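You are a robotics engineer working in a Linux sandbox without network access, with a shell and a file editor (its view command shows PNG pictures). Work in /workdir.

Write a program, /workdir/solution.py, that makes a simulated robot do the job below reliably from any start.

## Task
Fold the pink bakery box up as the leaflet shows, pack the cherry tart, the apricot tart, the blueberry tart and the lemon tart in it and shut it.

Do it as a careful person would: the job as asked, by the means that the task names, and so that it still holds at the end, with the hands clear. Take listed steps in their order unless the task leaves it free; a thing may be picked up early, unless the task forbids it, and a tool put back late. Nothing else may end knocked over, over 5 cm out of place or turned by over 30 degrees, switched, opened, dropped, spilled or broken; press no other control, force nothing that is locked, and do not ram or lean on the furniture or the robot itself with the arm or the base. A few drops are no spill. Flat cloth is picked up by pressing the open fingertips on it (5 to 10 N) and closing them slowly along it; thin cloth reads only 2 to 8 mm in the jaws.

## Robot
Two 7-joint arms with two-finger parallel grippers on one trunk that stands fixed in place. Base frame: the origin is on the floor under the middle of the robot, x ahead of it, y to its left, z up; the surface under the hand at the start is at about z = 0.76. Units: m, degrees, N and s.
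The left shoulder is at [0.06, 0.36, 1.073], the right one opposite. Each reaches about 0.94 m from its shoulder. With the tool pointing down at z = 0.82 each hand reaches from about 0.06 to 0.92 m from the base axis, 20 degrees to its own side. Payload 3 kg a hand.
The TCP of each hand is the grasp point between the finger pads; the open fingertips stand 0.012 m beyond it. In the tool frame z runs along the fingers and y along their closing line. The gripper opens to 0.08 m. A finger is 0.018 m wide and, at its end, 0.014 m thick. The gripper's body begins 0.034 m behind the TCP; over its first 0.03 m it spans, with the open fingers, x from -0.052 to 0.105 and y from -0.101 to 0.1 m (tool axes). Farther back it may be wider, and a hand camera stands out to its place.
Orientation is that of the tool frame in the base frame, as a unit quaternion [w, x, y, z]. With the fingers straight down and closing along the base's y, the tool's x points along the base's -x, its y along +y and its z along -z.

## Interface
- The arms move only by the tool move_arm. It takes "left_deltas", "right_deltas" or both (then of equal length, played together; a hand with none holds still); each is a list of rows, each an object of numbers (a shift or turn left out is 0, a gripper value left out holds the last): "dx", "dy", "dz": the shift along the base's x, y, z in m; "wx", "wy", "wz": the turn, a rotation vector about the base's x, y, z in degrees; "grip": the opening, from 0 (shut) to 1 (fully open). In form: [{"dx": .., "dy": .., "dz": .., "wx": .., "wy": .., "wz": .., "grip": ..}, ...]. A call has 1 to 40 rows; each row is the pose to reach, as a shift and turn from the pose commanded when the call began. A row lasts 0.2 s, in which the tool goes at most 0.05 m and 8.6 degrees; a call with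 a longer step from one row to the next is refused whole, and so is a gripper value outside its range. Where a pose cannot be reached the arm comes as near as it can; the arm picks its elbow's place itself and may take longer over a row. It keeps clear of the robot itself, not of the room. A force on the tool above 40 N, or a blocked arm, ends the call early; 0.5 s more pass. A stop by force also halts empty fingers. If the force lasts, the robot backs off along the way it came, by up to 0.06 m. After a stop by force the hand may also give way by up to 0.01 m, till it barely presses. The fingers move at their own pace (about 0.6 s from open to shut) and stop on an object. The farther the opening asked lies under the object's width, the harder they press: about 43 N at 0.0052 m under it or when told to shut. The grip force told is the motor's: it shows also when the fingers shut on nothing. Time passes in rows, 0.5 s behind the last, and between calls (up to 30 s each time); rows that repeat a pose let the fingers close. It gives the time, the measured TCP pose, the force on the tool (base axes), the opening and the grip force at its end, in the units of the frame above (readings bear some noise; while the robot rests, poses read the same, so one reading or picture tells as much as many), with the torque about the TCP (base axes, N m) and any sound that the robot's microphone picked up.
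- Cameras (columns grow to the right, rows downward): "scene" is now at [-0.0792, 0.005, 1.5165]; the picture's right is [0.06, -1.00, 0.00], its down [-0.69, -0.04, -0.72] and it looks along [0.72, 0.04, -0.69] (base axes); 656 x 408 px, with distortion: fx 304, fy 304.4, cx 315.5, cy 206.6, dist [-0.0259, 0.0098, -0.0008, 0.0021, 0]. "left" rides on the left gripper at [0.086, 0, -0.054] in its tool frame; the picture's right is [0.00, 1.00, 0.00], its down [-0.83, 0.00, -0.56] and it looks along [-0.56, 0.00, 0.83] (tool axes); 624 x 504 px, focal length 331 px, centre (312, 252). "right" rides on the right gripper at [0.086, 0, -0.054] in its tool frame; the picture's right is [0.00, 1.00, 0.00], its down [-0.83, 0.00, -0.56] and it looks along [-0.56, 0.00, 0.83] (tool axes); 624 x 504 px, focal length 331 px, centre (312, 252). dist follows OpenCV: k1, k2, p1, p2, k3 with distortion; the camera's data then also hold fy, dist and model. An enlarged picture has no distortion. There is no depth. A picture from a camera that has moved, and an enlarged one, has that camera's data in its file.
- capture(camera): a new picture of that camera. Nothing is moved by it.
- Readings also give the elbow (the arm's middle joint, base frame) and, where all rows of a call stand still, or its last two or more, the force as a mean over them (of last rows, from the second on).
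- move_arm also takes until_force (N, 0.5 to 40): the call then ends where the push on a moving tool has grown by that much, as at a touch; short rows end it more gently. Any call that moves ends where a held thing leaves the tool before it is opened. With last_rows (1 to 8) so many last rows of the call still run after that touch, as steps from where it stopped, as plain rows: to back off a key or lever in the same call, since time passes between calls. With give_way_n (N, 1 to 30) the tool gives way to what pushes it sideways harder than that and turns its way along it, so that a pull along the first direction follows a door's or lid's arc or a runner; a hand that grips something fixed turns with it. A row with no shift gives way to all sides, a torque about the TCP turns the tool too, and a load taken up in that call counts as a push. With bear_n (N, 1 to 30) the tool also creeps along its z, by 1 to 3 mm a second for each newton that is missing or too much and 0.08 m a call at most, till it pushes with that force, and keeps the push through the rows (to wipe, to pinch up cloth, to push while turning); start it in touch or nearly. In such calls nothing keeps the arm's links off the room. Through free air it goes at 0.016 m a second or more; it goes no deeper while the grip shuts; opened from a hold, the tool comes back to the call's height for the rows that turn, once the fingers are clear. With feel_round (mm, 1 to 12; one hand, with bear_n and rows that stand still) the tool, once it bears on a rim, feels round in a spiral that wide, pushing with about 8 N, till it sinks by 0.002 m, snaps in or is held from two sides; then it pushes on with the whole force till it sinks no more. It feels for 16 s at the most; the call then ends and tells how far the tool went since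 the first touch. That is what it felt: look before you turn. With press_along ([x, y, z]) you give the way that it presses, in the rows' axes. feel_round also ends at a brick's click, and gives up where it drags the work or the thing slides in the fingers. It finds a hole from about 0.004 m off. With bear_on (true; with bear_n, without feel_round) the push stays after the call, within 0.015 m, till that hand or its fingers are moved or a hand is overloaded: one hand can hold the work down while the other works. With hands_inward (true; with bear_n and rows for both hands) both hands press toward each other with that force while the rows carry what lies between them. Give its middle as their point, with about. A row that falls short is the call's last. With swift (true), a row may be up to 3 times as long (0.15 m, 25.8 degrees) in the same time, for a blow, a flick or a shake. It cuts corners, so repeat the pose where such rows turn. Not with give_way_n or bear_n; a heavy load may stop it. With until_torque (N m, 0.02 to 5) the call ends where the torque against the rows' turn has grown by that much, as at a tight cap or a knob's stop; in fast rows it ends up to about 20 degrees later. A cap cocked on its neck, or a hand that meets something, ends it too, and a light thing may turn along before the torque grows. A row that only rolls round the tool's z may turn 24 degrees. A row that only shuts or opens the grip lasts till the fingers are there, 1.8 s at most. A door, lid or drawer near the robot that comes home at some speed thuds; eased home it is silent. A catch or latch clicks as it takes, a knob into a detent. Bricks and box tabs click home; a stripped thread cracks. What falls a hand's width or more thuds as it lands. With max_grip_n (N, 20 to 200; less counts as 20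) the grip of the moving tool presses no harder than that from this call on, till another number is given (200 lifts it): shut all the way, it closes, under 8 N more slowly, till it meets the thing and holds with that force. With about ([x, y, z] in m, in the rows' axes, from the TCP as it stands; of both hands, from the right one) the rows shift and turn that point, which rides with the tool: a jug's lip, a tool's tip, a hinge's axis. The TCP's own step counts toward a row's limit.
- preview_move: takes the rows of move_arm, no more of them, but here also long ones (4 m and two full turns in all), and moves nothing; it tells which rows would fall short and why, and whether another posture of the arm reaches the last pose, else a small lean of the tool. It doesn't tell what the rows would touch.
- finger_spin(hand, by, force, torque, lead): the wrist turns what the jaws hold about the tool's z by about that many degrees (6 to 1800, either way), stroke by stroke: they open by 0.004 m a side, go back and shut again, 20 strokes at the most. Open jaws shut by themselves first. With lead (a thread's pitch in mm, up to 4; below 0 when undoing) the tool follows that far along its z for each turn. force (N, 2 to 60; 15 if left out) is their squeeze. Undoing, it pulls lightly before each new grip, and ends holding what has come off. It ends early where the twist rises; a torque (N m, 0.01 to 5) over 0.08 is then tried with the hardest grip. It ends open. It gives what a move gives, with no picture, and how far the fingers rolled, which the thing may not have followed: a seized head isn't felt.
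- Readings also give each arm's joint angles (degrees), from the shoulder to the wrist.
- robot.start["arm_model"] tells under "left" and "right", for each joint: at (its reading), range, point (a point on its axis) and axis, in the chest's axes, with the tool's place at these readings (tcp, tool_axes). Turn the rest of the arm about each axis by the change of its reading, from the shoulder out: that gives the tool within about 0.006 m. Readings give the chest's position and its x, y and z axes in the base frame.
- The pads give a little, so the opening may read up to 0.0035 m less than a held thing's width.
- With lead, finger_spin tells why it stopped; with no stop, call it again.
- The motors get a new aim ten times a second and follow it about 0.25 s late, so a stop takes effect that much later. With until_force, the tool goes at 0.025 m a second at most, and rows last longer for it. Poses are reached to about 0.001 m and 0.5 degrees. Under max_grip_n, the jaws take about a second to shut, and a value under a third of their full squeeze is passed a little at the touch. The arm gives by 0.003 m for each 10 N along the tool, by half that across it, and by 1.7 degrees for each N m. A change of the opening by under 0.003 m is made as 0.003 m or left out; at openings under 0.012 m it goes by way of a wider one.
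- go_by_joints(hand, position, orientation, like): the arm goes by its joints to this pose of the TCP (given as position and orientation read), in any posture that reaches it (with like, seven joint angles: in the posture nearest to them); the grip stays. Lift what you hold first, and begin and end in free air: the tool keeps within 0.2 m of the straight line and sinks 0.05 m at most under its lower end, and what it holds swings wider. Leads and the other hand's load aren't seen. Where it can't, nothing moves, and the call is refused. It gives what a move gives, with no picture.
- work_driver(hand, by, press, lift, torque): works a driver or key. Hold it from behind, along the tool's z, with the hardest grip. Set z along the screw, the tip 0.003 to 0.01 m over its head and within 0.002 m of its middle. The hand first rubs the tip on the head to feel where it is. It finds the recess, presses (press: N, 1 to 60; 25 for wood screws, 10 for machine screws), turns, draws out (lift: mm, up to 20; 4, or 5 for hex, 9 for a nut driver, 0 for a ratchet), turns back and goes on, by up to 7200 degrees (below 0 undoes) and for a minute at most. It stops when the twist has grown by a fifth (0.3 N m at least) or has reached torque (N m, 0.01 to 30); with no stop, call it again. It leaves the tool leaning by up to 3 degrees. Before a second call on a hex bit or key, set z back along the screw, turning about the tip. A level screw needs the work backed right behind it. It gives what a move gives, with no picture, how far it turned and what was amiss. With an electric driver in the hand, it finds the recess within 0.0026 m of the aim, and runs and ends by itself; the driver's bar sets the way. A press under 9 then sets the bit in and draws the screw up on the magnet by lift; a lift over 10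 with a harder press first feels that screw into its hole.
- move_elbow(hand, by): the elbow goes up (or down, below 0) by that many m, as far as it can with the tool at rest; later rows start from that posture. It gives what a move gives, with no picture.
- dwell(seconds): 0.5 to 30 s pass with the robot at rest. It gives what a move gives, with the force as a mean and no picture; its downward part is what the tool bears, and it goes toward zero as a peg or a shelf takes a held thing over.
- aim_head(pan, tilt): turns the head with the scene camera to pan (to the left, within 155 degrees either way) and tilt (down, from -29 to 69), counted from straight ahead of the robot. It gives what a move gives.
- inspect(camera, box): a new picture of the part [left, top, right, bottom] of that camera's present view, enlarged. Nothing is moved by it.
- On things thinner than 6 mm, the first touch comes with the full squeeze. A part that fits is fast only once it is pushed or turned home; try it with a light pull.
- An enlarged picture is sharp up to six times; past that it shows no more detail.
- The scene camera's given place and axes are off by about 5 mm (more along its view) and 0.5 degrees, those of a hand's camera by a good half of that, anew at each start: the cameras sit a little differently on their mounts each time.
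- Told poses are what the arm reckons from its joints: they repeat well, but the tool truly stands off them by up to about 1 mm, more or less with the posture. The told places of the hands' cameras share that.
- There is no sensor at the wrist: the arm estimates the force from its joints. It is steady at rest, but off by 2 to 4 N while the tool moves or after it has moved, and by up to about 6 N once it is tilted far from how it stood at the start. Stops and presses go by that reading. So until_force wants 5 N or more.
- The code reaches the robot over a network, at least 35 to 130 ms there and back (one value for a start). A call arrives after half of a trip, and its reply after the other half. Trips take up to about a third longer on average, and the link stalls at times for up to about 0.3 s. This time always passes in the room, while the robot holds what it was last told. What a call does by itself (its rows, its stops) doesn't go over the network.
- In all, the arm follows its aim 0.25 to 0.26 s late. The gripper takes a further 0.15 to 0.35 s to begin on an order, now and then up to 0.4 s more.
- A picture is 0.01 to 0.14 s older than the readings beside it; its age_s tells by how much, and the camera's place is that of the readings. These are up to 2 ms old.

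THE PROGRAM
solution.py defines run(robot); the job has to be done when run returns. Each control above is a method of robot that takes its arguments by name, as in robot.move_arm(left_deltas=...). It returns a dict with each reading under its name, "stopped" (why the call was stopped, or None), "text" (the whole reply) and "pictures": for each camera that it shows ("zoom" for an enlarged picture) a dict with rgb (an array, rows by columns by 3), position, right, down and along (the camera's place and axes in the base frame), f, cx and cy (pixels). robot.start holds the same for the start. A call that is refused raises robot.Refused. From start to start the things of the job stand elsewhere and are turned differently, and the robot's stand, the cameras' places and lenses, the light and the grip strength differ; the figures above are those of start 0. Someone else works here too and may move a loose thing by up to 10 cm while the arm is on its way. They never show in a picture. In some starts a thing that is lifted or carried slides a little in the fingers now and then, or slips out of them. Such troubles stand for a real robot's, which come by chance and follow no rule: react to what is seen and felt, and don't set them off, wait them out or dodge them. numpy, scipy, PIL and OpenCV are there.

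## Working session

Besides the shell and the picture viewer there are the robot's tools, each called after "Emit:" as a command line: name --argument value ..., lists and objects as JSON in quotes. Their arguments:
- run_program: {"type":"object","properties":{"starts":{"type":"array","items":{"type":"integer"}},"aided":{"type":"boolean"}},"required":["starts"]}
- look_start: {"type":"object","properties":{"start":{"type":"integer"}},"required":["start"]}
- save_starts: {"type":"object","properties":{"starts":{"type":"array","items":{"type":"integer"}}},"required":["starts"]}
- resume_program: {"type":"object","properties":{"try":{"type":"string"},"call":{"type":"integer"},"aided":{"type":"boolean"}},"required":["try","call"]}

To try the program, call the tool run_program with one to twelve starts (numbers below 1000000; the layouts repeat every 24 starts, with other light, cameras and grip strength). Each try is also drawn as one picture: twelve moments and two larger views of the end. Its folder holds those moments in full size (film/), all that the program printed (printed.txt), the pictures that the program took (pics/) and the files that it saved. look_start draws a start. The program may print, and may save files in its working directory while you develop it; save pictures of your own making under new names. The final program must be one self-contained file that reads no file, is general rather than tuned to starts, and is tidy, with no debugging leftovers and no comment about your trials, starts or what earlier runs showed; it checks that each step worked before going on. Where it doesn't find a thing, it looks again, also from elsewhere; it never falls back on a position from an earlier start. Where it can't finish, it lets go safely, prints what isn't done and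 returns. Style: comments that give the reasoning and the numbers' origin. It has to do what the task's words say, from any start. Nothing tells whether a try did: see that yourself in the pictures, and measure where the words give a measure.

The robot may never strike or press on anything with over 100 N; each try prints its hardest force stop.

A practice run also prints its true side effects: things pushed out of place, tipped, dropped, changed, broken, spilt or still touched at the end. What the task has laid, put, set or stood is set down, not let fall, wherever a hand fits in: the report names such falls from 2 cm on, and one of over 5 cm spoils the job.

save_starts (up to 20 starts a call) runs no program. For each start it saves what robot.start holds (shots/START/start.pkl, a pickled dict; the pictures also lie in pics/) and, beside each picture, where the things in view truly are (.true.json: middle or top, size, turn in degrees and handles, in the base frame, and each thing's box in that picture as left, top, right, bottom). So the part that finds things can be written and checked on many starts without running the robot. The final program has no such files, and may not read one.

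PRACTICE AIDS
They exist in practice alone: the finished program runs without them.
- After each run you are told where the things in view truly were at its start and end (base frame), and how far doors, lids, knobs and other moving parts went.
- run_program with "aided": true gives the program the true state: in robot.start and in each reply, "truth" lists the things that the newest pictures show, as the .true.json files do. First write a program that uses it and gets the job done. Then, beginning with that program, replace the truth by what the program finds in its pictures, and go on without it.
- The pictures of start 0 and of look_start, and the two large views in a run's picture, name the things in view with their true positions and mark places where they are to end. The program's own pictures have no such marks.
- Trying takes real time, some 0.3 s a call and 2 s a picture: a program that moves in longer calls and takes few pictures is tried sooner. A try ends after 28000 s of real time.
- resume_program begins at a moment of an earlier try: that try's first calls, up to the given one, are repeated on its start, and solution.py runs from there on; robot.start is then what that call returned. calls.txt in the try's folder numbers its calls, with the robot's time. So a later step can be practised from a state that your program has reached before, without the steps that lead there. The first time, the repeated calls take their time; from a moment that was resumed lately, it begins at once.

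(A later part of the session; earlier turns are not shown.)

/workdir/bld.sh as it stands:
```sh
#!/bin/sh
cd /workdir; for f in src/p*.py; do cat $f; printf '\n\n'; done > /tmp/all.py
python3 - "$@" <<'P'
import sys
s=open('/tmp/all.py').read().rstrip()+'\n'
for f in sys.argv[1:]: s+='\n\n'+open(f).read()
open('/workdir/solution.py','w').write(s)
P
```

```bash
cd /workdir && ls && wc -l src/*.py && cat src/p5_pack.py
```

```text
bld.sh
dv.py
ex
feas.py
keep
kin.py
lay.py
lib.py
lib0.py
mk.sh
mock.py
mont.py
pics
pr.sh
prim.py
runs
shots
solution.py
src
start0
sub.py
t.py
vis.py
xp.py
  207 src/p1_arms.py
  309 src/p2_eyes.py
  156 src/p3_watch.py
  508 src/p4_fold.py
  344 src/p5_pack.py
 1524 total
# Places for the tarts (u, v). They leave a finger's width between them, and room for the flap.
SLOTS = [(u, v) for v in (0.034, -0.028) for u in (-0.035, 0.035)]
TART_GRIP = TABLE + 0.0255    # TCP height: the pads take the crust and the palm clears the walls


def on_lid(back, lid, r):
    """In (v, height): the point of the lid r from its crease, and the way out of the lid's top."""
    point = np.array([END + WALL * cos(back) + r * cos(back + lid), WALL * sin(back) + r * sin(back + lid)])
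    return point, np.array([sin(back + lid), -cos(back + lid)])


class Job(Fold):
    """Packing and shutting. For these the box stands beside the tray with its lid to the right."""

    def packing_needs(self, box):
        # Where the tray is so near that the right hand reaches two tarts, it fills the back slots.
        near = sum(self.arms.slack("right", place, upright(0)) > 0.01 for place in self.tarts.values())
        return dict(left=[(box.at(*SLOTS[2 if near > 1 else 0], 0.025), tool(box, 90, -5))],
                    right=[(box.at(0, -END, 0.038), tool(box, 0))], supported=[box.at(SIDE, -0.038)],
                    clear=[box.at(u, -0.1) for u in (-SIDE, 0, SIDE)])

    def keep_station(self):
        """Puts the box beside the tray, unless it still stands where it was put for packing."""
        if self.packing_place is None or self.box.apart(self.packing_place) > 0.02:
            self.park("left", 0.55)
            self.station(180, self.packing_needs)
            self.packing_place = self.box

    # The back wall

    def raise_back(self):
        # The box goes right beside the tray, so that is looked at again first.
        self.find_tray(self.view("left", self.tray[0][0] - 0.08, self.tray[0][1]))
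        self.keep_station()
        self.side_grip("left", RIGHT)
        self.confirm(v=-0.15)
        if self.box["back"] < 10:
            self.lift_lid()
            self.box["back"] = 17.0
            self.look("back", v=-0.15)
        self.swing_back()
        self.box["back"] = 45.0
        self.let_go("left")
        self.look("back", v=-0.08)

    def lift_lid(self):
        """Takes the lid by its near wing and swings it up round the back wall's crease, far enough that
        a finger fits under it afterwards."""
        def at(part):
            point, top = on_lid(42 * part, 5 * part, 0.102 + 0.001 * part)
            axes = self.box.axes @ turn(X * (23 * part - 15)) @ turn(Y * -5) @ upright(-90)
            return self.box.at(0.083, *(point - top * 0.035)), axes

        self.pinch("right", *at(0), 0.04, max_grip_n=20)
        self.arms.move("right", [*map(at, np.linspace(0, 1, 14)), *[at(1)] * 20, *map(at, np.linspace(1, 0.4, 6))])
        self.let_go("right")

    def swing_back(self):
        """Pushes the lid up from beneath with both fingers till the back wall stands upright."""
        along, up = tip_ways(50)

        def at(back, lid):
            r = np.interp(back, [11, 90], [0.120, 0.130])
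            # While the lid is flatter than the fingers, its end rides on their backs.
            point, top = on_lid(back, lid, r if back + lid >= 40 else 0.1446)
            tip = point + CARD / 2 * top + along * (0 if back + lid >= 40 else 0.1446 - r)
            tip -= up * 0.009 * np.clip(-4 * up @ top, -1, 1)
            return self.box.at(0, *(tip - along * TIP)), tool(self.box, 90, 50)

        first = int(max(11, self.box["back"] - 8))
        place, axes = at(first, 0)
        behind = place + self.box.axes @ Y * 0.045
        self.travel("right", behind + Z * 0.1, axes, 0.056)
        self.arms.enter("right", behind, axes)
        self.arms.move("right", [at(first, 0)], step=0.02)
        self.arms.move("right", [*(at(back, back / 8) for back in range(first, 90, 3)), *[at(90, 18)] * 15])
        self.arms.move("right", [at(back, back / 7 - 6) for back in range(85, 35, -5)])
        self.arms.fly("right", [(self.arms.aim["right"][0] + self.box.axes @ Y * 0.09, axes)])

    # The tarts

    def packed(self, name):
        u, v, _ = (self.tarts[name] - self.box.at(0, 0)) @ self.box.axes
        return abs(u) < SIDE - 0.025 and -0.038 < v < END - 0.025

    def putting(self, hand, slot, lean):
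        """The pose that sets a tart down. The hand leans 10 degrees at most here, as its palm is just
        above the walls; a tart that was taken with more lean touches with its edge."""
        s = 1 if hand == "left" else -1
        place = self.box.at(*slot, TART_GRIP - 0.001 - LEVEL + 0.02 * sin(max(0, lean - 10)))
        return place, tool(self.box, 90 * s, -s * min(lean, 10))

    def way_to_pack(self, name, slot):
        """The best (merit, hand, orientation, lean) to take a tart with for a slot."""
        place = self.tarts[name] * [1, 1, 0] + Z * TART_GRIP
        others = np.array([self.tarts[other] for other in self.tarts if other != name]) - place
        best = (-np.inf,)
        for hand in HANDS:
            low, high = self.arms.yaw_range(hand, place)
            for lean in (0, 5, 10, 15, 20):
                reach = self.arms.slack(hand, *self.putting(hand, slot, lean))
                for yaw in range(-90, 91, 10):
                    axes = upright(yaw) @ turn(Y * -lean)
                    # The open fingers fill 30 to 46 mm from the middle; a tart's radius is 25 mm.
                    beside = np.maximum(abs(abs(others @ upright(yaw))[:, :2] - [0, 0.038]) - [0.009, 0.008], 0)
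                    room = np.linalg.norm(beside, axis=1).min() - 0.025
                    merit = min(reach, self.arms.slack(hand, place, axes), 0.01) + min(room, 0.005) - 1e-4 * lean
                    merit -= 1e-5 * abs(yaw - (-90 if hand == "left" else 90)) + 0.002 * (hand == "right")
                    if low < yaw < high and merit > best[0]:
                        best = merit, hand, axes, lean
        return best

    def choose_slot(self, name):
        """The slot for this tart that leaves the others within reach of theirs too."""
        waiting = [name] + [other for other in TARTS if other != name and not self.packed(other)]
        free = sorted(SLOTS, key=lambda slot: -min([np.linalg.norm((self.box.at(*slot) - self.tarts[other])[:2])
                                                    for other in TARTS if other not in waiting], default=0))
        free = free[:len(waiting)]
        merit = {(tart, slot): self.way_to_pack(tart, slot)[0] for tart in waiting for slot in free}
        return max(itertools.permutations(free), key=lambda slots: sorted(merit[pair] for pair in zip(waiting, slots)))[0]

    def spot(self, name):
        """Finds a tart anew: where it was, then on the way to the box, then all round."""
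        here, middle = self.tarts[name], self.box.at(0, 0)
        for place in (here, (here + middle) / 2, middle, here + 0.2 * Y, here + 0.1 * X):
            hand = "left" if place[1] > -0.15 else "right"
            self.park(OTHER[hand])
            picture = self.view(hand, place[0] - 0.04, place[1], height=0.32)
            if np.linalg.norm(place - middle) < 0.1:
                box, support = self.match(picture, self.box)
                self.box = box if support > 0.55 else self.box
            seen = find_tarts(picture, picture.place)
            self.tarts.update(seen)
            if name in seen:
                return
        raise Snag("the %s tart is not to be seen" % name)

    def pick(self, name, hand, axes):
        """Grips a tart, watching it on the way down in case it is moved meanwhile."""
        arms = self.arms
        arms.fly(hand, [(self.tarts[name] * [1, 1, 0] + Z * (TART_GRIP + 0.085), axes, 0.06)])
        picture = self.picture(hand)
        seen = find_tarts(picture, self.tarts[name]).get(name)
        if seen is None or np.linalg.norm(seen - self.tarts[name]) > 0.012:
            raise Snag("the %s tart is not under the hand" % name)
        place = seen * [1, 1, 0] + Z * TART_GRIP
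        arms.fly(hand, [(place + Z * 0.025, axes)])
        # From this low a filling may show only glare, so the last look goes by the rim.
        if (rim_colours(self.picture(hand), seen) > 0.7 * np.median(rim_colours(picture, seen))).mean() < 0.6:
            raise Snag("the %s tart has moved" % name)
        arms.enter(hand, place, axes)
        # The crust gives 1 mm for about 0.55 N, so 5 mm under its width hold it with 3 N; 7 N would dent it.
        # The jaws ignore changes of less than 3 mm, so they open again before another go.
        for width in (0.045, 0.044):
            if self.squeeze(hand, width) > 1.2:
                return place
            arms.grip(hand, 0.053)
        raise Snag("the %s tart was not gripped" % name)

    def squeeze(self, hand, width):
        """The grip force at this width, once the jaws have stopped hunting round it."""
        openings = [self.arms.grip(hand, width)]
        while len(openings) < 12 and (len(openings) < 3 or np.ptp(openings[-3:]) > 0.0002):
            self.arms.wait(0.5)
            openings.append(self.arms.opening(hand))
        return self.arms.reply[hand + "_grasp_force"]

    def holds_tart(self, hand):
        """Where the jaws feel nothing, they close by 3 mm more to make sure."""
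        narrower = max(0.041, self.arms.opening(hand) - 0.003)
        return self.arms.reply[hand + "_grasp_force"] > 0.5 or self.squeeze(hand, narrower) > 0.5

    def bring(self, hand, place, axes):
        """Carries a tart to above place: just over the other tarts, and higher only near the box's walls."""
        def raised(point, orientation, *_):
            gap = (abs((point - self.box.at(0, 0)) @ self.box.axes)[:2] - [SIDE, END]).max()
            height = TART_GRIP + np.interp(gap, [0.06, 0.1], [WALL + 0.008, 0.027])
            return np.array([*point[:2], height]), orientation

        line = [self.arms.aim[hand], *self.arms.rows(hand, [(place, axes)], 0.02)]
        self.arms.move(hand, [raised(*pose) for pose in line], step=0.025)
        if not self.holds_tart(hand):
            raise Snag("the tart has slipped out of the fingers")

    def set_down(self, hand, place, axes):
        self.arms.move(hand, [(place + Z * 0.012, axes)], step=0.012)
        if self.holds_tart(hand):
            self.arms.move(hand, [(place, axes)], step=0.003)
        self.arms.grip(hand, 0.055)
        self.arms.rise(hand, 0.09)

    def pack(self, name):
        self.spot(name)
        if self.packed(name):
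            return
        self.keep_station()
        slot = self.choose_slot(name)
        _, hand, axes, lean = self.way_to_pack(name, slot)
        self.park(OTHER[hand])
        place = self.pick(name, hand, axes)
        put = self.putting(hand, slot, lean)
        try:
            self.bring(hand, *put)
            if not self.picture(hand).bears_out(self.box):
                raise Snag("the box has moved")
        except Snag:
            # A tart that is still in the jaws goes back, so that the hand is free to look.
            if self.holds_tart(hand):
                self.bring(hand, place, axes)
                self.set_down(hand, place, axes)
            raise
        self.set_down(hand, *put)
        self.tarts[name] = put[0]
        self.spot(name)

    # Shutting

    def lid_push(self, back, lid, r):
        """Wide open jaws behind the lid: one finger pushes the lid at r, and as that tips over, the hand
        rights itself so that the other finger keeps the back wall upright."""
        lean = min(50, np.degrees(np.arccos(min(1, (0.069 * sin(lid) + CARD / 2) / FULL))))
        along, up = tip_ways(lean)
        point, top = on_lid(back, lid, r)
        tip = point + top * (CARD / 2 + max(0, -FINGER * up @ top))
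        return self.box.at(0.02, *(tip - up * FULL / 2 - along * TIP)), tool(self.box, 180, lean), FULL

    def flap_push(self, lid, flap, off=0.0):
        """The left fingertips on the flap, 27 mm from its crease."""
        along, up = tip_ways(-25)
        angle = 90 + lid + flap
        tip = on_lid(90, lid, LID)[0] + 0.027 * np.array([cos(angle), sin(angle)])
        tip += (CARD / 2 + off) * np.array([sin(angle), -cos(angle)])
        return self.box.at(0, *(tip - 0.008 * up - 0.011 * along)), tool(self.box, 90, -25), 0.024

    def lid_gape(self):
        """Degrees by which the lid is short of level. Pictures tell this well, but not how the back wall
        and the lid share the half turn."""
        return 180 - self.box["back"] - self.box["lid"]

    def shut(self):
        self.park("left")
        self.look("back", v=-0.08)
        # The flap is 42 mm deep, so below 15 degrees it is inside and the lid only wants pressing home.
        if self.lid_gape() < 15:
            place, axes = self.pin_pose(self.box.at(0, -0.05, WALL), tool(self.box, 0))
            self.travel("right", place + Z * 0.045, axes, 0.0)
            self.arms.move("right", [(place, axes)], step=0.002, until_force=12)
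        else:
            self.keep_station()
            self.swing_lid()
        self.box.update(back=88.0, lid=92.0, flap=88.0)
        self.park("left")
        self.look("back", v=0.0)

    def swing_lid(self):
        arms = self.arms
        # The left fingertips press on the front wall, lying low to stay clear of the flap.
        along, up = tip_ways(-47)
        self.touch_down("left", self.box.at(0, *([-0.073, WALL + CARD / 2] + up * 0.008 - along * TIP)),
                        tool(self.box, 90, -47), 0.048)
        arms.bear("left", 18)
        self.confirm(v=-0.12)
        backward = self.box.axes @ Y
        first = int(min(self.box["back"], 80))
        place, axes, _ = self.lid_push(first, self.box["lid"] + 3, 0.122)
        self.travel("right", place + backward * 0.06 + Z * 0.06, axes, FULL)
        arms.move("right", [(place + backward * 0.04, axes), (place, axes)], step=0.02)
        arms.move("right", [self.lid_push(back, 5 + (back - 47) / 8, 0.122) for back in np.linspace(first, 90, 13)])
        arms.move("right", [self.lid_push(90, 13, r) for r in np.linspace(0.122, 0.069, 8)])
        arms.move("right", [self.lid_push(90, lid, 0.069) for lid in np.linspace(15, 65, 30)])
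        # The flap would land on the front wall, so it is bent in and led down inside.
        arms.rise("left", 0.012)
        arms.shift("left", -backward * 0.03)
        arms.fly("left", [self.flap_push(65, 70, 0.025), self.flap_push(65, 70, 0.01)])
        arms.move("left", [self.flap_push(65, flap) for flap in np.linspace(68, 106, 14)])
        for lid in (68, 71, 74, 77):
            arms.move("right", [self.lid_push(90, lid, 0.069)])
            arms.move("left", [self.flap_push(lid, np.interp(lid, [65, 77], [106, 101]))])
        arms.move("left", [self.flap_push(77, 101, 0.006)])
        arms.shift("left", Z * 0.01 - backward * 0.02)
        arms.move("right", [self.lid_push(90, lid, 0.069) for lid in (79, 81, 83, 85, 87, 88, 89, 90, 90, 90)])
        arms.shift("right", (backward + Z) * 0.01)
        arms.shift("right", backward * 0.03 + Z * 0.08)

    # The whole job

    def steps(self):
        """In order: what is to be done, how, how to tell that it is, and the panels that it moves."""
        def folding(what, do, panels, least, also=lambda: True):
            return what, do, lambda: all(self.box[name] > least for name in panels) and also(), panels

        sides, wings = ([(kind, s) for s in (LEFT, RIGHT)] for kind in ("side", "wing"))
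        ears = [("ear", s, e) for s in (LEFT, RIGHT) for e in (FRONT, BACK)]
        return [("find the blank and the tarts", self.survey, lambda: self.edge is not None, []),
                folding("lift the sides", self.lift_sides, sides, 22),
                folding("stand the sides up", self.crease_sides, sides, 83),
                folding("fold the ears in", self.fold_ears, ears, 77),
                folding("roll the front wall in", self.fold_front, ["front"], 80, lambda: self.box["inner"] > 160),
                folding("fold the wings", self.fold_wings, wings, 87),
                folding("fold the flap", self.fold_flap, ["flap"], 55),
                folding("raise the back wall", self.raise_back, ["back"], 26),
                *[("pack the %s tart" % name, lambda name=name: self.pack(name), lambda name=name: self.packed(name), [])
                  for name in TARTS],
                folding("shut the lid", self.shut, ["back"], 70, lambda: self.lid_gape() < 4.5)]

    def attempt(self, what, do, done, panels):
        """Up to five goes at a step. After a snag both hands let go, and the box is looked at again."""
        snagged = False
        for _ in range(5):
            try:
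                if snagged:
                    self.withdraw()
                    if self.edge is not None:
                        self.look(*panels)
                    snagged = False
                if not done():
                    do()
                if done():
                    return
            except (Snag, self.robot.Refused) as snag:
                print("Trying to %s: %s." % (what, snag))
                snagged = True
        raise GiveUp("could not " + what)

    def withdraw(self):
        for hand in reversed(HANDS):
            self.let_go(hand)
        self.park("left")


def run(robot):
    job = Job(robot)
    steps = job.steps()
    try:
        while steps:
            job.attempt(*steps[0])
            del steps[0]
    except GiveUp as reason:
        print("Stopped: %s. Not done: %s." % (reason, "; ".join(what for what, *_ in steps)))
    try:
        job.withdraw()
        job.park("right", 0.25)
    except (Snag, robot.Refused) as snag:
        print("The hands could not be taken quite clear: %s." % snag)
```

```bash
cd /workdir && ls -d runs/069* 2>/dev/null || ls -d */069* ; cat /tmp/tr.py | head -30
```

```text
runs/069_start25
runs/069_start38
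runs/069_start39
runs/069_start40
runs/069_start42
runs/069_start46
runs/069_start47
runs/069_start48
import sys,glob,pickle
last={}
for f in sorted(glob.glob(f'/workdir/runs/{sys.argv[1]}/v*.pkl')):
    d=pickle.load(open(f,'rb'))
    for k,v in d['truth'].items():
        if k in sys.argv[2:] and 'centre' in v:
            now=(v['centre'],v.get('yaw'))
            if k not in last or max(abs(a-b) for a,b in zip(now[0],last[k][0]))>.002 or abs(now[1]-last[k][1])>2: print(d['n'],k,now); last[k]=now
```

```bash
cd /workdir && ls runs/069_start25 | head -20; cat runs/069_start25/printed.txt | tail -20; python3 /tmp/tr.py 069_start25 bt; grep -n "squeeze\|pick" runs/069_start25/trace.txt | tail -80 | cut -c1-220
```

```text
calls.txt
film
film.png
log.txt
pics
printed.txt
solution.py
states.txt
trace.txt
v0002.pkl
v0004.pkl
v0006.pkl
v0009.pkl
v0012.pkl
v0014.pkl
v0017.pkl
v0025.pkl
v0033.pkl
v0039.pkl
v0055.pkl
2 bt ([0.647, 0.139, 0.774], 69.0)
452 bt ([0.631, -0.095, 0.832], 70.0)
459 bt ([0.631, -0.095, 0.773], 70.0)
309:352 782.8 l fly<pick<pack<_a 13 [0.6188, 0.2043, 0.8708] [-0.1, 0.7, 1.3] 0.0603 0.0 q7 -74
310:354 784.2 l fly<pick<pack<_a 2 [0.6175, 0.2046, 0.8108] [1.3, 2.0, 0.7] 0.0603 0.2 q7 -73
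311:356 786.1 l enter<pick<pack<_a 6 [0.6181, 0.2045, 0.7856] [1.3, -1.1, 2.1] 0.0603 0.1 q7 -73
312:357 787.4 l grip<squeeze<pick<pack<_a 2 [0.6178, 0.2041, 0.7851] [2.3, -0.7, 1.2] 0.0384 13.1 q7 -73
321:372 813.0 l fly<pick<pack<_a 13 [0.6998, 0.2396, 0.8705] [2.9, 0.6, 1.7] 0.0603 0.0 q7 -74
322:374 814.3 l fly<pick<pack<_a 2 [0.6988, 0.2368, 0.8113] [2.4, 1.5, 2.4] 0.0603 0.1 q7 -73
323:376 816.2 l enter<pick<pack<_a 6 [0.698, 0.2382, 0.7852] [1.3, 0.9, 2.3] 0.0603 0.0 q7 -73
324:377 817.5 l grip<squeeze<pick<pack<_a 2 [0.6978, 0.2383, 0.7848] [1.1, -1.1, 0.3] 0.0387 14.6 q7 -74
325:381 822.2 l grip<pick<pack<_a 2 [0.6978, 0.2382, 0.7848] [1.0, -1.1, 0.3] 0.0534 0.1 q7 -74
326:382 823.5 l grip<squeeze<pick<pack<_a 2 [0.6978, 0.2382, 0.7848] [1.0, -1.1, 0.2] 0.0378 13.8 q7 -74
335:399 850.0 l fly<pick<pack<_a 13 [0.6485, 0.1386, 0.8714] [3.0, -0.1, 2.9] 0.0603 0.0 q7 -65
336:401 851.4 l fly<pick<pack<_a 2 [0.6457, 0.1379, 0.81] [2.3, 1.0, 2.2] 0.0603 0.1 q7 -63
337:403 853.1 l enter<pick<pack<_a 5 [0.6462, 0.1367, 0.7858] [2.4, 0.2, 1.7] 0.0603 0.0 q7 -62
338:404 854.4 l grip<squeeze<pick<pack<_a 2 [0.6463, 0.1368, 0.7856] [2.2, 0.6, 1.6] 0.0384 13.1 q7 -62
339:408 859.1 l grip<pick<pack<_a 2 [0.6463, 0.1368, 0.7856] [2.3, 0.5, 1.8] 0.0531 0.0 q7 -62
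340:409 860.3 l grip<squeeze<pick<pack<_a 2 [0.6463, 0.1368, 0.7856] [2.3, 0.5, 1.7] 0.0375 12.8 q7 -62
341:413 865.0 l grip<pick<pack<_a 2 [0.6463, 0.1368, 0.7856] [2.2, 0.4, 1.6] 0.0534 0.0 q7 -62
348:422 883.4 l fly<pick<pack<_a 13 [0.6473, 0.1388, 0.8703] [1.2, 0.4, 2.5] 0.0606 0.1 q7 -59
349:424 885.4 l fly<pick<pack<_a 2 [0.6462, 0.1359, 0.811] [2.4, 0.0, 1.1] 0.0606 0.0 q7 -57
350:426 887.4 l enter<pick<pack<_a 6 [0.6454, 0.1363, 0.7844] [0.3, 0.6, 0.1] 0.0606 0.0 q7 -56
351:427 888.6 l grip<squeeze<pick<pack<_a 2 [0.6455, 0.1367, 0.7843] [0.1, 0.8, 0.6] 0.0447 0.4 q7 -56
352:430 892.1 l grip<pick<pack<_a 2 [0.6455, 0.1367, 0.7843] [0.0, 0.8, 0.8] 0.0528 0.1 q7 -56
353:431 893.5 l grip<squeeze<pick<pack<_a 2 [0.6455, 0.1367, 0.7843] [-0.2, 0.7, 0.6] 0.0438 1.0 q7 -56
354:434 897.1 l grip<pick<pack<_a 2 [0.6455, 0.1367, 0.7843] [0.0, 0.8, 0.8] 0.0528 0.0 q7 -56
361:443 915.7 l fly<pick<pack<_a 13 [0.6472, 0.1378, 0.8709] [2.9, 0.1, 2.1] 0.0603 0.0 q7 -54
362:445 917.0 l fly<pick<pack<_a 2 [0.6448, 0.1374, 0.8101] [1.2, 2.0, 1.6] 0.0603 0.0 q7 -51
363:447 918.7 l enter<pick<pack<_a 5 [0.6465, 0.1365, 0.7855] [2.0, 0.4, 1.5] 0.0603 0.1 q7 -51
364:448 920.9 l grip<squeeze<pick<pack<_a 2 [0.6456, 0.1371, 0.7855] [0.3, -0.1, 2.2] 0.0435 1.1 q7 -51
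373:462 944.1 l fly<pick<pack<_a 13 [0.7284, 0.1742, 0.8705] [1.9, -1.3, 2.2] 0.0603 0.1 q7 -60
374:464 945.5 l fly<pick<pack<_a 2 [0.7264, 0.1707, 0.8111] [1.6, 0.3, 3.2] 0.0603 0.0 q7 -59
375:466 947.4 l enter<pick<pack<_a 6 [0.727, 0.1709, 0.786] [1.2, -0.3, 2.2] 0.0603 0.0 q7 -58
376:467 948.6 l grip<squeeze<pick<pack<_a 2 [0.7269, 0.1707, 0.7858] [3.0, -0.6, 1.4] 0.0435 3.1 q7 -58
377:468 949.4 l grip<squeeze<pick<pack<_a 1 [0.727, 0.1709, 0.7858] [3.3, -0.9, 1.8] 0.0435 3.9 q7 -58
```

```bash
cd /workdir && cat src/p1_arms.py
```

```text
"""Fold the pink bakery box, pack the four tarts in it and shut it.

Card springs back by about 40 % of a fold, so every panel is bent well past its place while
the other hand pins the blank. The box is followed by fitting a hinged model of it to the
pink outline in the hand cameras' pictures. Units: m, degrees, N.
"""
import itertools
import re

import cv2
import numpy as np
from scipy.spatial.transform import Rotation

X, Y, Z = np.eye(3)
DOWN = np.diag([-1.0, 1.0, -1.0])   # fingers down, closing along y, camera toward the robot
HANDS = ("left", "right")
OTHER = {"left": "right", "right": "left"}

# The gripper, from the robot's description.
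TIP = 0.012        # the fingertips stand this far beyond the TCP
FINGER = 0.0135    # thickness of a fingertip along the closing line
FULL = 0.08        # widest opening
CAMERA = np.array([0.086, 0.0, -0.054])


class Snag(Exception):
    """A step did not go as planned; it may be tried again after a new look."""


class GiveUp(Exception):
    """The job cannot be finished."""


def sin(degrees):
    return np.sin(np.radians(degrees))


def cos(degrees):
    return np.cos(np.radians(degrees))


def wrap(degrees, middle=0.0):
    """The same direction within 180 degrees of middle."""
    return (degrees - middle + 180) % 360 - 180 + middle


def turn(vector):
    """Matrix of a rotation vector in degrees."""
    return Rotation.from_rotvec(np.radians(vector)).as_matrix()


def turn_vector(matrix):
    return np.degrees(Rotation.from_matrix(matrix).as_rotvec())


def upright(yaw):
    """Fingers straight down, turned by yaw from DOWN."""
    return turn(Z * yaw) @ DOWN


class Arms:
    """Absolute waypoints on top of move_arm's relative rows."""

    def __init__(self, robot):
        self.robot = robot
        self.reply = robot.start
        chest = np.array(robot.start["chest position"])
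        self.shoulder = {hand: chest + robot.start["arm_model"][hand]["point"][1] for hand in HANDS}
        self.aim = {hand: self.pose(hand) for hand in HANDS}
        self.pressing = dict.fromkeys(HANDS, 0.0)
        self.clicks = 0

    def pose(self, hand):
        w, x, y, z = self.reply[hand + "_orientation"]
        return np.array(self.reply[hand + "_position"]), Rotation.from_quat([x, y, z, w]).as_matrix()

    def opening(self, hand):
        return self.reply[hand + "_opening"]

    def slack(self, hand, place, axes):
        """Reach to spare at a pose. By the arm model the wrist lies 0.21 m behind the TCP and
        0.088 m beside the tool's axis, and gets 0.72 m from the shoulder at the most."""
        away = place - 0.21 * axes[:, 2] - self.shoulder[hand]
        along = away @ axes[:, 2]
        return 0.71 - np.hypot(along, np.sqrt((away ** 2).sum(-1) - along ** 2) - 0.088)

    def yaw_range(self, hand, place):
        """Yaws that the last joint allows here, with 15 degrees to spare at each end."""
        away = place - self.shoulder[hand]
        low, high = (-106, 196) if hand == "right" else (-196, 106)
        return np.degrees(np.arctan2(away[1], away[0])) + np.array([low, high])

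    def lean_and_yaw(self, hand, place, axes):
        """Splits an orientation, so that turns can be led the way round that the wrist allows."""
        side = np.cross(-Z, axes[:, 2])
        lean = side * np.degrees(np.arccos(min(1.0, -axes[2, 2]))) / max(np.linalg.norm(side), 1e-9)
        flat = turn(lean).T @ axes @ DOWN
        yaw = np.degrees(np.arctan2(flat[1, 0], flat[0, 0]))
        return np.append(lean, wrap(yaw, self.yaw_range(hand, place).mean()))

    def rows(self, hand, way, step):
        """Waypoints (place, axes[, opening]) cut into rows of at most step and 8 degrees."""
        place, axes = self.aim[hand]
        angles = self.lean_and_yaw(hand, place, axes)
        rows = []
        for goal, goal_axes, *opening in way:
            goal_angles = self.lean_and_yaw(hand, goal, goal_axes)
            change = goal_angles - angles
            sweep = np.linalg.norm(change[:3]) + abs(change[3])
            count = int(max(np.linalg.norm(goal - place) / step, sweep / 8.2) - 1e-6) + 1
            for part in np.arange(1, count + 1) / count:
                now = angles + change * part
                rows.append((place + (goal - place) * part, turn(now[:3]) @ upright(now[3]), opening))
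            place, angles = goal, goal_angles
        return rows

    def play(self, rows, loaded=False, **options):
        """Plays rows, given per hand. True if until_force ended them; other stops are snags."""
        while any(rows.values()):
            deltas = {hand: [] for hand in rows}
            for hand in rows:
                place, axes = self.aim[hand]
                for goal, goal_axes, opening in rows[hand][:40]:
                    spin = turn_vector(goal_axes @ axes.T)
                    if np.linalg.norm(spin) > 170:
                        break
                    row = dict(zip(("dx", "dy", "dz", "wx", "wy", "wz"), [*(goal - place), *spin]))
                    row.update({"grip": np.clip(width / FULL, 0, 1) for width in opening})
                    deltas[hand].append({key: float(value) for key, value in row.items()})
            done = min(map(len, deltas.values()))
            self.reply = self.robot.move_arm(
                **{hand + "_deltas": deltas[hand][:done] for hand in rows}, **options)
            text, stopped = self.reply["text"], self.reply["stopped"]
            self.clicks += sum(line.count("click") for line in text.splitlines() if line.startswith("heard"))
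            # After a stop, a press or a pose out of reach the robot's aim is no longer the last row.
            lost = stopped or "bear_n" in options or "out of reach" in text
            for hand in rows:
                self.aim[hand] = self.pose(hand) if lost else rows[hand][done - 1][:2]
            if stopped and "as much as was asked" in stopped:
                return True
            if stopped and "left the tool" in stopped and not loaded:
                # Card that slides off a pushing finger is reported like a lost load: go on.
                done = int(re.search(r"row (\d+)", stopped).group(1))
            elif stopped:
                raise Snag(stopped.split(";")[0])
            rows = {hand: rows[hand][done:] for hand in rows}
        return False

    def move(self, hand, way, step=0.045, **options):
        return self.play({hand: self.rows(hand, way, step)}, **options)

    def fly(self, hand, way, step=0.045):
        """A move that ends in free air, where the reading is the best knowledge of the aim."""
        self.move(hand, way, step)
        self.aim[hand] = self.pose(hand)

    def shift(self, hand, by, *opening, **options):
        place, axes = self.aim[hand]
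        return self.move(hand, [(place + by, axes, *opening)], **options)

    def grip(self, hand, opening, **options):
        self.move(hand, [(*self.aim[hand], opening)] * 2, **options)
        return self.opening(hand)

    def wait(self, seconds):
        self.reply = self.robot.dwell(seconds=seconds)

    def feel(self, hand, by, force=6):
        """Creeps until a touch. Stops act 0.25 s late, so 1.5 mm rows overrun by only 2 mm."""
        return self.shift(hand, by, step=0.0015, until_force=force)

    def enter(self, hand, place, axes):
        """Goes slowly to a pose among the card walls, where nothing should be touched."""
        if self.move(hand, [(place, axes)], step=0.005, until_force=10):
            raise Snag("the %s hand met something on its way in" % hand)
        self.aim[hand] = self.pose(hand)

    def bear(self, hand, force):
        """Presses down and keeps pressing while the other hand works."""
        self.shift(hand, -0.002 * Z, bear_n=force, bear_on=True, press_along=[0, 0, -1])
        self.pressing[hand] = force

    def release(self, hand, opening):
        """Opens the jaws. The arm gives 0.3 mm a newton, so a pressing hand backs off by that much
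        meanwhile, or it would drop onto the work."""
        force, self.pressing[hand] = self.pressing[hand], 0.0
        place, axes = self.aim[hand]
        self.move(hand, [(place + Z * 0.0004 * force, axes, opening)] * 2, max_grip_n=200)

    def rise(self, hand, by, *opening):
        """Up and off the work; slowly at first, as a pressing hand is aimed 10 mm too deep."""
        place, axes = self.aim[hand]
        first = min(by, 0.018)
        rows = self.rows(hand, [(place + Z * first, axes, *opening)], 0.006)
        self.play({hand: rows + [(place + Z * height, axes, opening) for height in
                                 np.linspace(first, by, int((by - first) / 0.03) + 2)[1:]]})
        self.aim[hand] = self.pose(hand)

    def view(self, hand, spot, yaw=0.0, lean=14.0):
        """Brings a hand's camera to spot, or as near as it reaches. The camera looks 34 degrees
        off the fingers; leaning the hand turns it toward straight down."""
        axes = turn(Z * yaw) @ turn(Y * lean) @ DOWN
        place = spot - axes @ CAMERA
        while self.slack(hand, place, axes) < 0.005:
            away = (place - self.shoulder[hand]) * [1, 1, 0]
            place = place - 0.005 * away / np.linalg.norm(away)
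        self.fly(hand, [(place, axes, 0.0)])
```

```bash
cd /workdir && sed -n 309,385p runs/069_start25/trace.txt | cut -c1-150; cat runs/069_start25/log.txt | tail -20 | cut -c1-200
```

```text
352 782.8 l fly<pick<pack<_a 13 [0.6188, 0.2043, 0.8708] [-0.1, 0.7, 1.3] 0.0603 0.0 q7 -74
354 784.2 l fly<pick<pack<_a 2 [0.6175, 0.2046, 0.8108] [1.3, 2.0, 0.7] 0.0603 0.2 q7 -73
356 786.1 l enter<pick<pack<_a 6 [0.6181, 0.2045, 0.7856] [1.3, -1.1, 2.1] 0.0603 0.1 q7 -73
357 787.4 l grip<squeeze<pick<pack<_a 2 [0.6178, 0.2041, 0.7851] [2.3, -0.7, 1.2] 0.0384 13.1 q7 -73
361 795.0 l bring<pack<_a 18 [0.7008, -0.098, 0.845] [1.9, -0.7, 0.1] 0.045 1.6 q7 -52
363 796.9 l set_down<pack<_a 5 [0.7006, -0.0981, 0.7968] [2.0, 0.1, 2.2] 0.045 1.1 q7 -52
364 798.5 l set_down<pack<_a 4 [0.7003, -0.0983, 0.7846] [1.2, -0.1, 2.3] 0.045 1.6 q7 -52
365 799.7 l grip<set_down<pack<_a 2 [0.7003, -0.0981, 0.7845] [1.1, -0.3, 2.5] 0.0549 0.0 q7 -52
366 801.6 l rise<set_down<pack<_a 6 [0.7006, -0.0983, 0.8752] [0.8, -2.3, 2.3] 0.0549 0.0 q7 -52
367 803.7 l rise<clear<view<spot<pack<_a 7 [0.7011, -0.0976, 0.9926] [2.0, 1.5, 0.4] 0.0549 0.1 q7 -52
368 806.9 l fly<view<view<spot<pack 13 [0.6605, -0.0509, 1.0081] [1.0, 0.4, 0.0] 0.0 32.2 q7 32
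370 809.4 l fly<view<view<spot<pack 7 [0.7346, 0.2334, 1.006] [-0.3, 0.1, 1.3] 0.0 32.7 q7 9
372 813.0 l fly<pick<pack<_a 13 [0.6998, 0.2396, 0.8705] [2.9, 0.6, 1.7] 0.0603 0.0 q7 -74
374 814.3 l fly<pick<pack<_a 2 [0.6988, 0.2368, 0.8113] [2.4, 1.5, 2.4] 0.0603 0.1 q7 -73
376 816.2 l enter<pick<pack<_a 6 [0.698, 0.2382, 0.7852] [1.3, 0.9, 2.3] 0.0603 0.0 q7 -73
377 817.5 l grip<squeeze<pick<pack<_a 2 [0.6978, 0.2383, 0.7848] [1.1, -1.1, 0.3] 0.0387 14.6 q7 -74
381 822.2 l grip<pick<pack<_a 2 [0.6978, 0.2382, 0.7848] [1.0, -1.1, 0.3] 0.0534 0.1 q7 -74
382 823.5 l grip<squeeze<pick<pack<_a 2 [0.6978, 0.2382, 0.7848] [1.0, -1.1, 0.2] 0.0378 13.8 q7 -74
388 833.1 l bring<pack<_a 17 [0.6325, -0.0365, 0.8443] [-0.4, -0.5, 1.4] 0.0441 1.9 q7 -49
390 834.8 l set_down<pack<_a 5 [0.6333, -0.0361, 0.7966] [0.6, -0.4, 0.3] 0.0441 1.7 q7 -48
391 836.2 l set_down<pack<_a 4 [0.6329, -0.0366, 0.7839] [1.4, 0.3, 1.0] 0.0441 2.1 q7 -48
392 837.6 l grip<set_down<pack<_a 2 [0.633, -0.0366, 0.784] [1.4, 0.4, 1.3] 0.0552 0.1 q7 -48
393 839.5 l rise<set_down<pack<_a 6 [0.6325, -0.0363, 0.8742] [3.0, 1.9, 1.6] 0.0552 0.0 q7 -49
394 841.4 l rise<clear<view<spot<pack<_a 7 [0.6327, -0.0356, 0.9956] [2.0, 0.3, 0.3] 0.0552 0.1 q7 -51
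395 844.6 l fly<view<view<spot<pack 13 [0.6629, -0.0363, 1.0076] [1.5, 0.7, 1.2] 0.0 32.3 q7 32
397 846.5 l fly<view<view<spot<pack 4 [0.6782, 0.135, 1.0056] [1.7, -0.7, 2.1] 0.0 32.1 q7 17
399 850.0 l fly<pick<pack<_a 13 [0.6485, 0.1386, 0.8714] [3.0, -0.1, 2.9] 0.0603 0.0 q7 -65
401 851.4 l fly<pick<pack<_a 2 [0.6457, 0.1379, 0.81] [2.3, 1.0, 2.2] 0.0603 0.1 q7 -63
403 853.1 l enter<pick<pack<_a 5 [0.6462, 0.1367, 0.7858] [2.4, 0.2, 1.7] 0.0603 0.0 q7 -62
404 854.4 l grip<squeeze<pick<pack<_a 2 [0.6463, 0.1368, 0.7856] [2.2, 0.6, 1.6] 0.0384 13.1 q7 -62
408 859.1 l grip<pick<pack<_a 2 [0.6463, 0.1368, 0.7856] [2.3, 0.5, 1.8] 0.0531 0.0 q7 -62
409 860.3 l grip<squeeze<pick<pack<_a 2 [0.6463, 0.1368, 0.7856] [2.3, 0.5, 1.7] 0.0375 12.8 q7 -62
413 865.0 l grip<pick<pack<_a 2 [0.6463, 0.1368, 0.7856] [2.2, 0.4, 1.6] 0.0534 0.0 q7 -62
414 866.0 l release<let_go<withdraw<_a 2 [0.6463, 0.1368, 0.7856] [2.2, 0.4, 1.5] 0.0534 0.1 q7 -62
415 868.6 l rise<clear<let_go<withdraw<_a 10 [0.647, 0.1366, 0.9914] [2.1, 2.3, -0.6] 0.0534 0.1 q7 -66
416 871.0 l fly<travel<park<withdraw<_a 8 [0.4996, 0.3841, 1.0207] [3.2, 0.5, 2.4] 0.0 31.0 q7 -63
417 873.6 r fly<view<view<look<_l<_a 10 [0.6998, -0.1267, 1.0469] [-0.4, -0.9, 0.5] 0.0 30.2 q7 20
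419 876.6 r fly<travel<park<spot<pack 11 [0.4994, -0.514, 1.0198] [0.4, -0.9, 0.9] 0.0 30.2 q7 -78
420 879.8 l fly<view<view<spot<pack 9 [0.678, 0.1385, 1.007] [0.7, 1.8, 0.5] 0.0 30.0 q7 20
422 883.4 l fly<pick<pack<_a 13 [0.6473, 0.1388, 0.8703] [1.2, 0.4, 2.5] 0.0606 0.1 q7 -59
424 885.4 l fly<pick<pack<_a 2 [0.6462, 0.1359, 0.811] [2.4, 0.0, 1.1] 0.0606 0.0 q7 -57
426 887.4 l enter<pick<pack<_a 6 [0.6454, 0.1363, 0.7844] [0.3, 0.6, 0.1] 0.0606 0.0 q7 -56
427 888.6 l grip<squeeze<pick<pack<_a 2 [0.6455, 0.1367, 0.7843] [0.1, 0.8, 0.6] 0.0447 0.4 q7 -56
430 892.1 l grip<pick<pack<_a 2 [0.6455, 0.1367, 0.7843] [0.0, 0.8, 0.8] 0.0528 0.1 q7 -56
431 893.5 l grip<squeeze<pick<pack<_a 2 [0.6455, 0.1367, 0.7843] [-0.2, 0.7, 0.6] 0.0438 1.0 q7 -56
434 897.1 l grip<pick<pack<_a 2 [0.6455, 0.1367, 0.7843] [0.0, 0.8, 0.8] 0.0528 0.0 q7 -56
435 898.1 l release<let_go<withdraw<_a 2 [0.6455, 0.1367, 0.7843] [-0.1, 0.8, 0.9] 0.0528 0.2 q7 -56
436 900.8 l rise<clear<let_go<withdraw<_a 10 [0.6456, 0.1364, 0.9946] [1.0, 0.0, 0.7] 0.0528 0.0 q7 -63
437 903.0 l fly<travel<park<withdraw<_a 8 [0.5003, 0.3864, 1.0204] [2.4, 1.4, 1.2] 0.0 32.6 q7 -66
438 905.5 r fly<view<view<look<_l<_a 10 [0.6957, -0.1237, 1.0473] [-1.0, -2.4, 0.9] 0.0 31.0 q7 20
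440 908.7 r fly<travel<park<spot<pack 11 [0.5003, -0.5135, 1.0195] [0.0, -0.8, 0.5] 0.0 30.1 q7 -78
441 912.1 l fly<view<view<spot<pack 10 [0.6774, 0.138, 1.0074] [1.1, 1.9, -0.3] 0.0 31.7 q7 23
443 915.7 l fly<pick<pack<_a 13 [0.6472, 0.1378, 0.8709] [2.9, 0.1, 2.1] 0.0603 0.0 q7 -54
445 917.0 l fly<pick<pack<_a 2 [0.6448, 0.1374, 0.8101] [1.2, 2.0, 1.6] 0.0603 0.0 q7 -51
447 918.7 l enter<pick<pack<_a 5 [0.6465, 0.1365, 0.7855] [2.0, 0.4, 1.5] 0.0603 0.1 q7 -51
448 920.9 l grip<squeeze<pick<pack<_a 2 [0.6456, 0.1371, 0.7855] [0.3, -0.1, 2.2] 0.0435 1.1 q7 -51
451 926.7 l bring<pack<_a 15 [0.631, -0.0962, 0.843] [2.1, 1.8, 1.7] 0.0435 0.8 q7 -37
453 928.5 l set_down<pack<_a 5 [0.6304, -0.0974, 0.7957] [1.6, 1.1, 2.1] 0.0435 1.1 q7 -37
454 929.9 l set_down<pack<_a 4 [0.6304, -0.0972, 0.7837] [1.5, -0.8, 0.9] 0.0435 1.3 q7 -37
455 931.1 l grip<set_down<pack<_a 2 [0.6304, -0.0972, 0.7837] [1.5, -0.7, 0.5] 0.0555 0.0 q7 -37
456 933.0 l rise<set_down<pack<_a 6 [0.6302, -0.0973, 0.873] [2.1, 2.0, 2.8] 0.0555 0.0 q7 -38
457 935.0 l rise<clear<view<spot<pack<_a 7 [0.63, -0.0973, 0.9953] [2.6, -0.6, 0.2] 0.0555 0.1 q7 -40
458 938.1 l fly<view<view<spot<pack 13 [0.6419, -0.0822, 1.0064] [3.3, -1.1, -0.1] 0.0 31.7 q7 40
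460 940.6 l fly<view<view<spot<pack 7 [0.7544, 0.1718, 1.0065] [1.0, -0.4, 2.1] 0.0 31.4 q7 18
462 944.1 l fly<pick<pack<_a 13 [0.7284, 0.1742, 0.8705] [1.9, -1.3, 2.2] 0.0603 0.1 q7 -60
464 945.5 l fly<pick<pack<_a 2 [0.7264, 0.1707, 0.8111] [1.6, 0.3, 3.2] 0.0603 0.0 q7 -59
466 947.4 l enter<pick<pack<_a 6 [0.727, 0.1709, 0.786] [1.2, -0.3, 2.2] 0.0603 0.0 q7 -58
467 948.6 l grip<squeeze<pick<pack<_a 2 [0.7269, 0.1707, 0.7858] [3.0, -0.6, 1.4] 0.0435 3.1 q7 -58
468 949.4 l grip<squeeze<pick<pack<_a 1 [0.727, 0.1709, 0.7858] [3.3, -0.9, 1.8] 0.0435 3.9 q7 -58
471 954.8 l bring<pack<_a 13 [0.707, -0.0355, 0.8444] [0.0, 1.1, 2.0] 0.0435 3.8 q7 -48
473 956.6 l set_down<pack<_a 5 [0.707, -0.0364, 0.7965] [0.9, -0.7, 0.8] 0.0435 3.6 q7 -48
474 958.0 l set_down<pack<_a 4 [0.7068, -0.0361, 0.7844] [1.3, 0.3, 1.1] 0.0435 3.2 q7 -48
475 959.4 l grip<set_down<pack<_a 2 [0.7066, -0.0362, 0.7843] [1.0, 0.3, 1.0] 0.0555 0.1 q7 -48
476 961.2 l rise<set_down<pack<_a 6 [0.7065, -0.0359, 0.8739] [3.4, 1.4, 0.7] 0.0555 0.1 q7 -49
477 963.4 l rise<clear<view<spot<pack<_a 7 [0.7066, -0.0364, 0.9954] [2.1, -1.4, 1.5] 0.0555 0.0 q7 -51
478 966.5 l fly<view<view<spot<pack 13 [0.6848, -0.0059, 1.0069] [1.0, 0.6, 1.1] 0.0 30.2 q7 33
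480 969.8 l fly<travel<park<shut<_a 11 [0.5004, 0.387, 1.0195] [3.0, 0.9, 1.7] 0.0 29.2 q7 -66
  >> 357 l grip<squeeze<pick<pack<_a ['stopped in row 2 (left hand): the held thing left the tool; the commanded pose is now the measured one']
== pack the apricot tart call 369 t 807
  >> 377 l grip<squeeze<pick<pack<_a ['stopped in row 2 (left hand): the held thing left the tool; the commanded pose is now the measured one']
  >> 382 l grip<squeeze<pick<pack<_a ['stopped in row 2 (left hand): the held thing left the tool; the commanded pose is now the measured one']
== pack the blueberry tart call 396 t 845
  >> 404 l grip<squeeze<pick<pack<_a ['stopped in row 2 (left hand): the held thing left the tool; the commanded pose is now the measured one']
  >> 409 l grip<squeeze<pick<pack<_a ['stopped in row 2 (left hand): the held thing left the tool; the commanded pose is now the measured one']
Trying to pack the blueberry tart: the blueberry tart was not gripped.
 look 418 (0.666 -0.064 -180.0) s0.91 err -0.4 0.1 -0.0 tilt 0 lid=8/5
  >> 427 l grip<squeeze<pick<pack<_a ['stopped in row 2 (left hand): the held thing left the tool; the commanded pose is now the measured one']
  >> 431 l grip<squeeze<pick<pack<_a ['stopped in row 2 (left hand): the held thing left the tool; the commanded pose is now the measured one']
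Trying to pack the blueberry tart: the blueberry tart was not gripped.
 look 439 (0.666 -0.063 -180.0) s0.94 err 0.1 0.8 -0.0 tilt 0 lid=8/5
== pack the lemon tart call 459 t 938
  >> 467 l grip<squeeze<pick<pack<_a ['stopped in row 1 (left hand): the held thing left the tool; the commanded pose is now the measured one']
== shut the lid call 479 t 966
 look 482 (0.669 -0.064 -180.8) s0.92 err -0.5 0.2 0.2 tilt 0 *back=37/41 lid=9/4
 look 488 (0.669 -0.065 -180.8) s0.91 err 0.0 -0.8 0.2 tilt 0 flap=68/71
 look 514 (0.668 -0.064 -180.9) s0.98 err -0.6 0.5 0.1 tilt 0 *back=85/88 lid=92/92 lbe=85/90
END t 1030.7 calls 515
```

```bash
cd /workdir && sed -n 400,450p runs/069_start25/calls.txt | cut -c1-200; cat dv.py
```

```text
400 850.1 s capture
401 851.4 s move_arm
402 851.5 s capture
403 853.1 s move_arm
404 854.4 s move_arm
405 855.5 s dwell
406 856.6 s dwell
407 857.7 s dwell
408 859.1 s move_arm
409 860.3 s move_arm
410 861.4 s dwell
411 862.5 s dwell
412 863.6 s dwell
413 865.0 s move_arm
414 866.0 s move_arm
415 868.6 s move_arm
416 871.0 s move_arm
417 873.6 s move_arm
418 873.7 s capture
419 876.6 s move_arm
420 879.8 s move_arm
421 879.9 s capture
422 883.4 s move_arm
423 883.5 s capture
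424 885.4 s move_arm
425 885.5 s capture
426 887.4 s move_arm
427 888.6 s move_arm
428 889.8 s dwell
429 891.0 s dwell
430 892.1 s move_arm
431 893.5 s move_arm
432 894.6 s dwell
433 895.7 s dwell
434 897.1 s move_arm
435 898.1 s move_arm
436 900.8 s move_arm
437 903.0 s move_arm
438 905.5 s move_arm
439 905.7 s capture
440 908.7 s move_arm
441 912.1 s move_arm
442 912.2 s capture
443 915.7 s move_arm
444 915.8 s capture
445 917.0 s move_arm
446 917.1 s capture
447 918.7 s move_arm
448 920.9 s move_arm
449 922.0 s dwell
450 923.1 s dwell
"""dv.py [stop-prefix|-] [run-dir stage-prefix]: builds the dev solution"""
import sys,pickle,subprocess,re
a=sys.argv[1:]+['-']; state=None
names=["find the blank and the tarts","lift the sides","stand the sides up","fold the ears in","roll the front wall in","fold the wings","fold the flap","raise the back wall"]+["pack the %s tart"%n for n in("cherry","apricot","blueberry","lemon")]+["shut the lid"]
stop=next((n for n in names if a[0] in n),None) if a[0]!='-' else None
if len(a)>3:
    state=[s for s in map(eval,open(f'runs/{a[1]}/states.txt')) if a[2] in s['what']][0]; print('resume',a[1],'call',state['n'])
arm={h:{'point':pickle.load(open('shots/0/start.pkl','rb'))['arm_model'][h]['point']} for h in('left','right')}
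open('/tmp/dev.py','w').write(f"STOP={stop!r}; STATE={state!r}; SKIP={state and state['what']!r}; N0={state['n'] if state else 0}; ARM={arm!r}\n"+open('ex/dev.py').read())
subprocess.run(['./bld.sh','/tmp/dev.py'])
```

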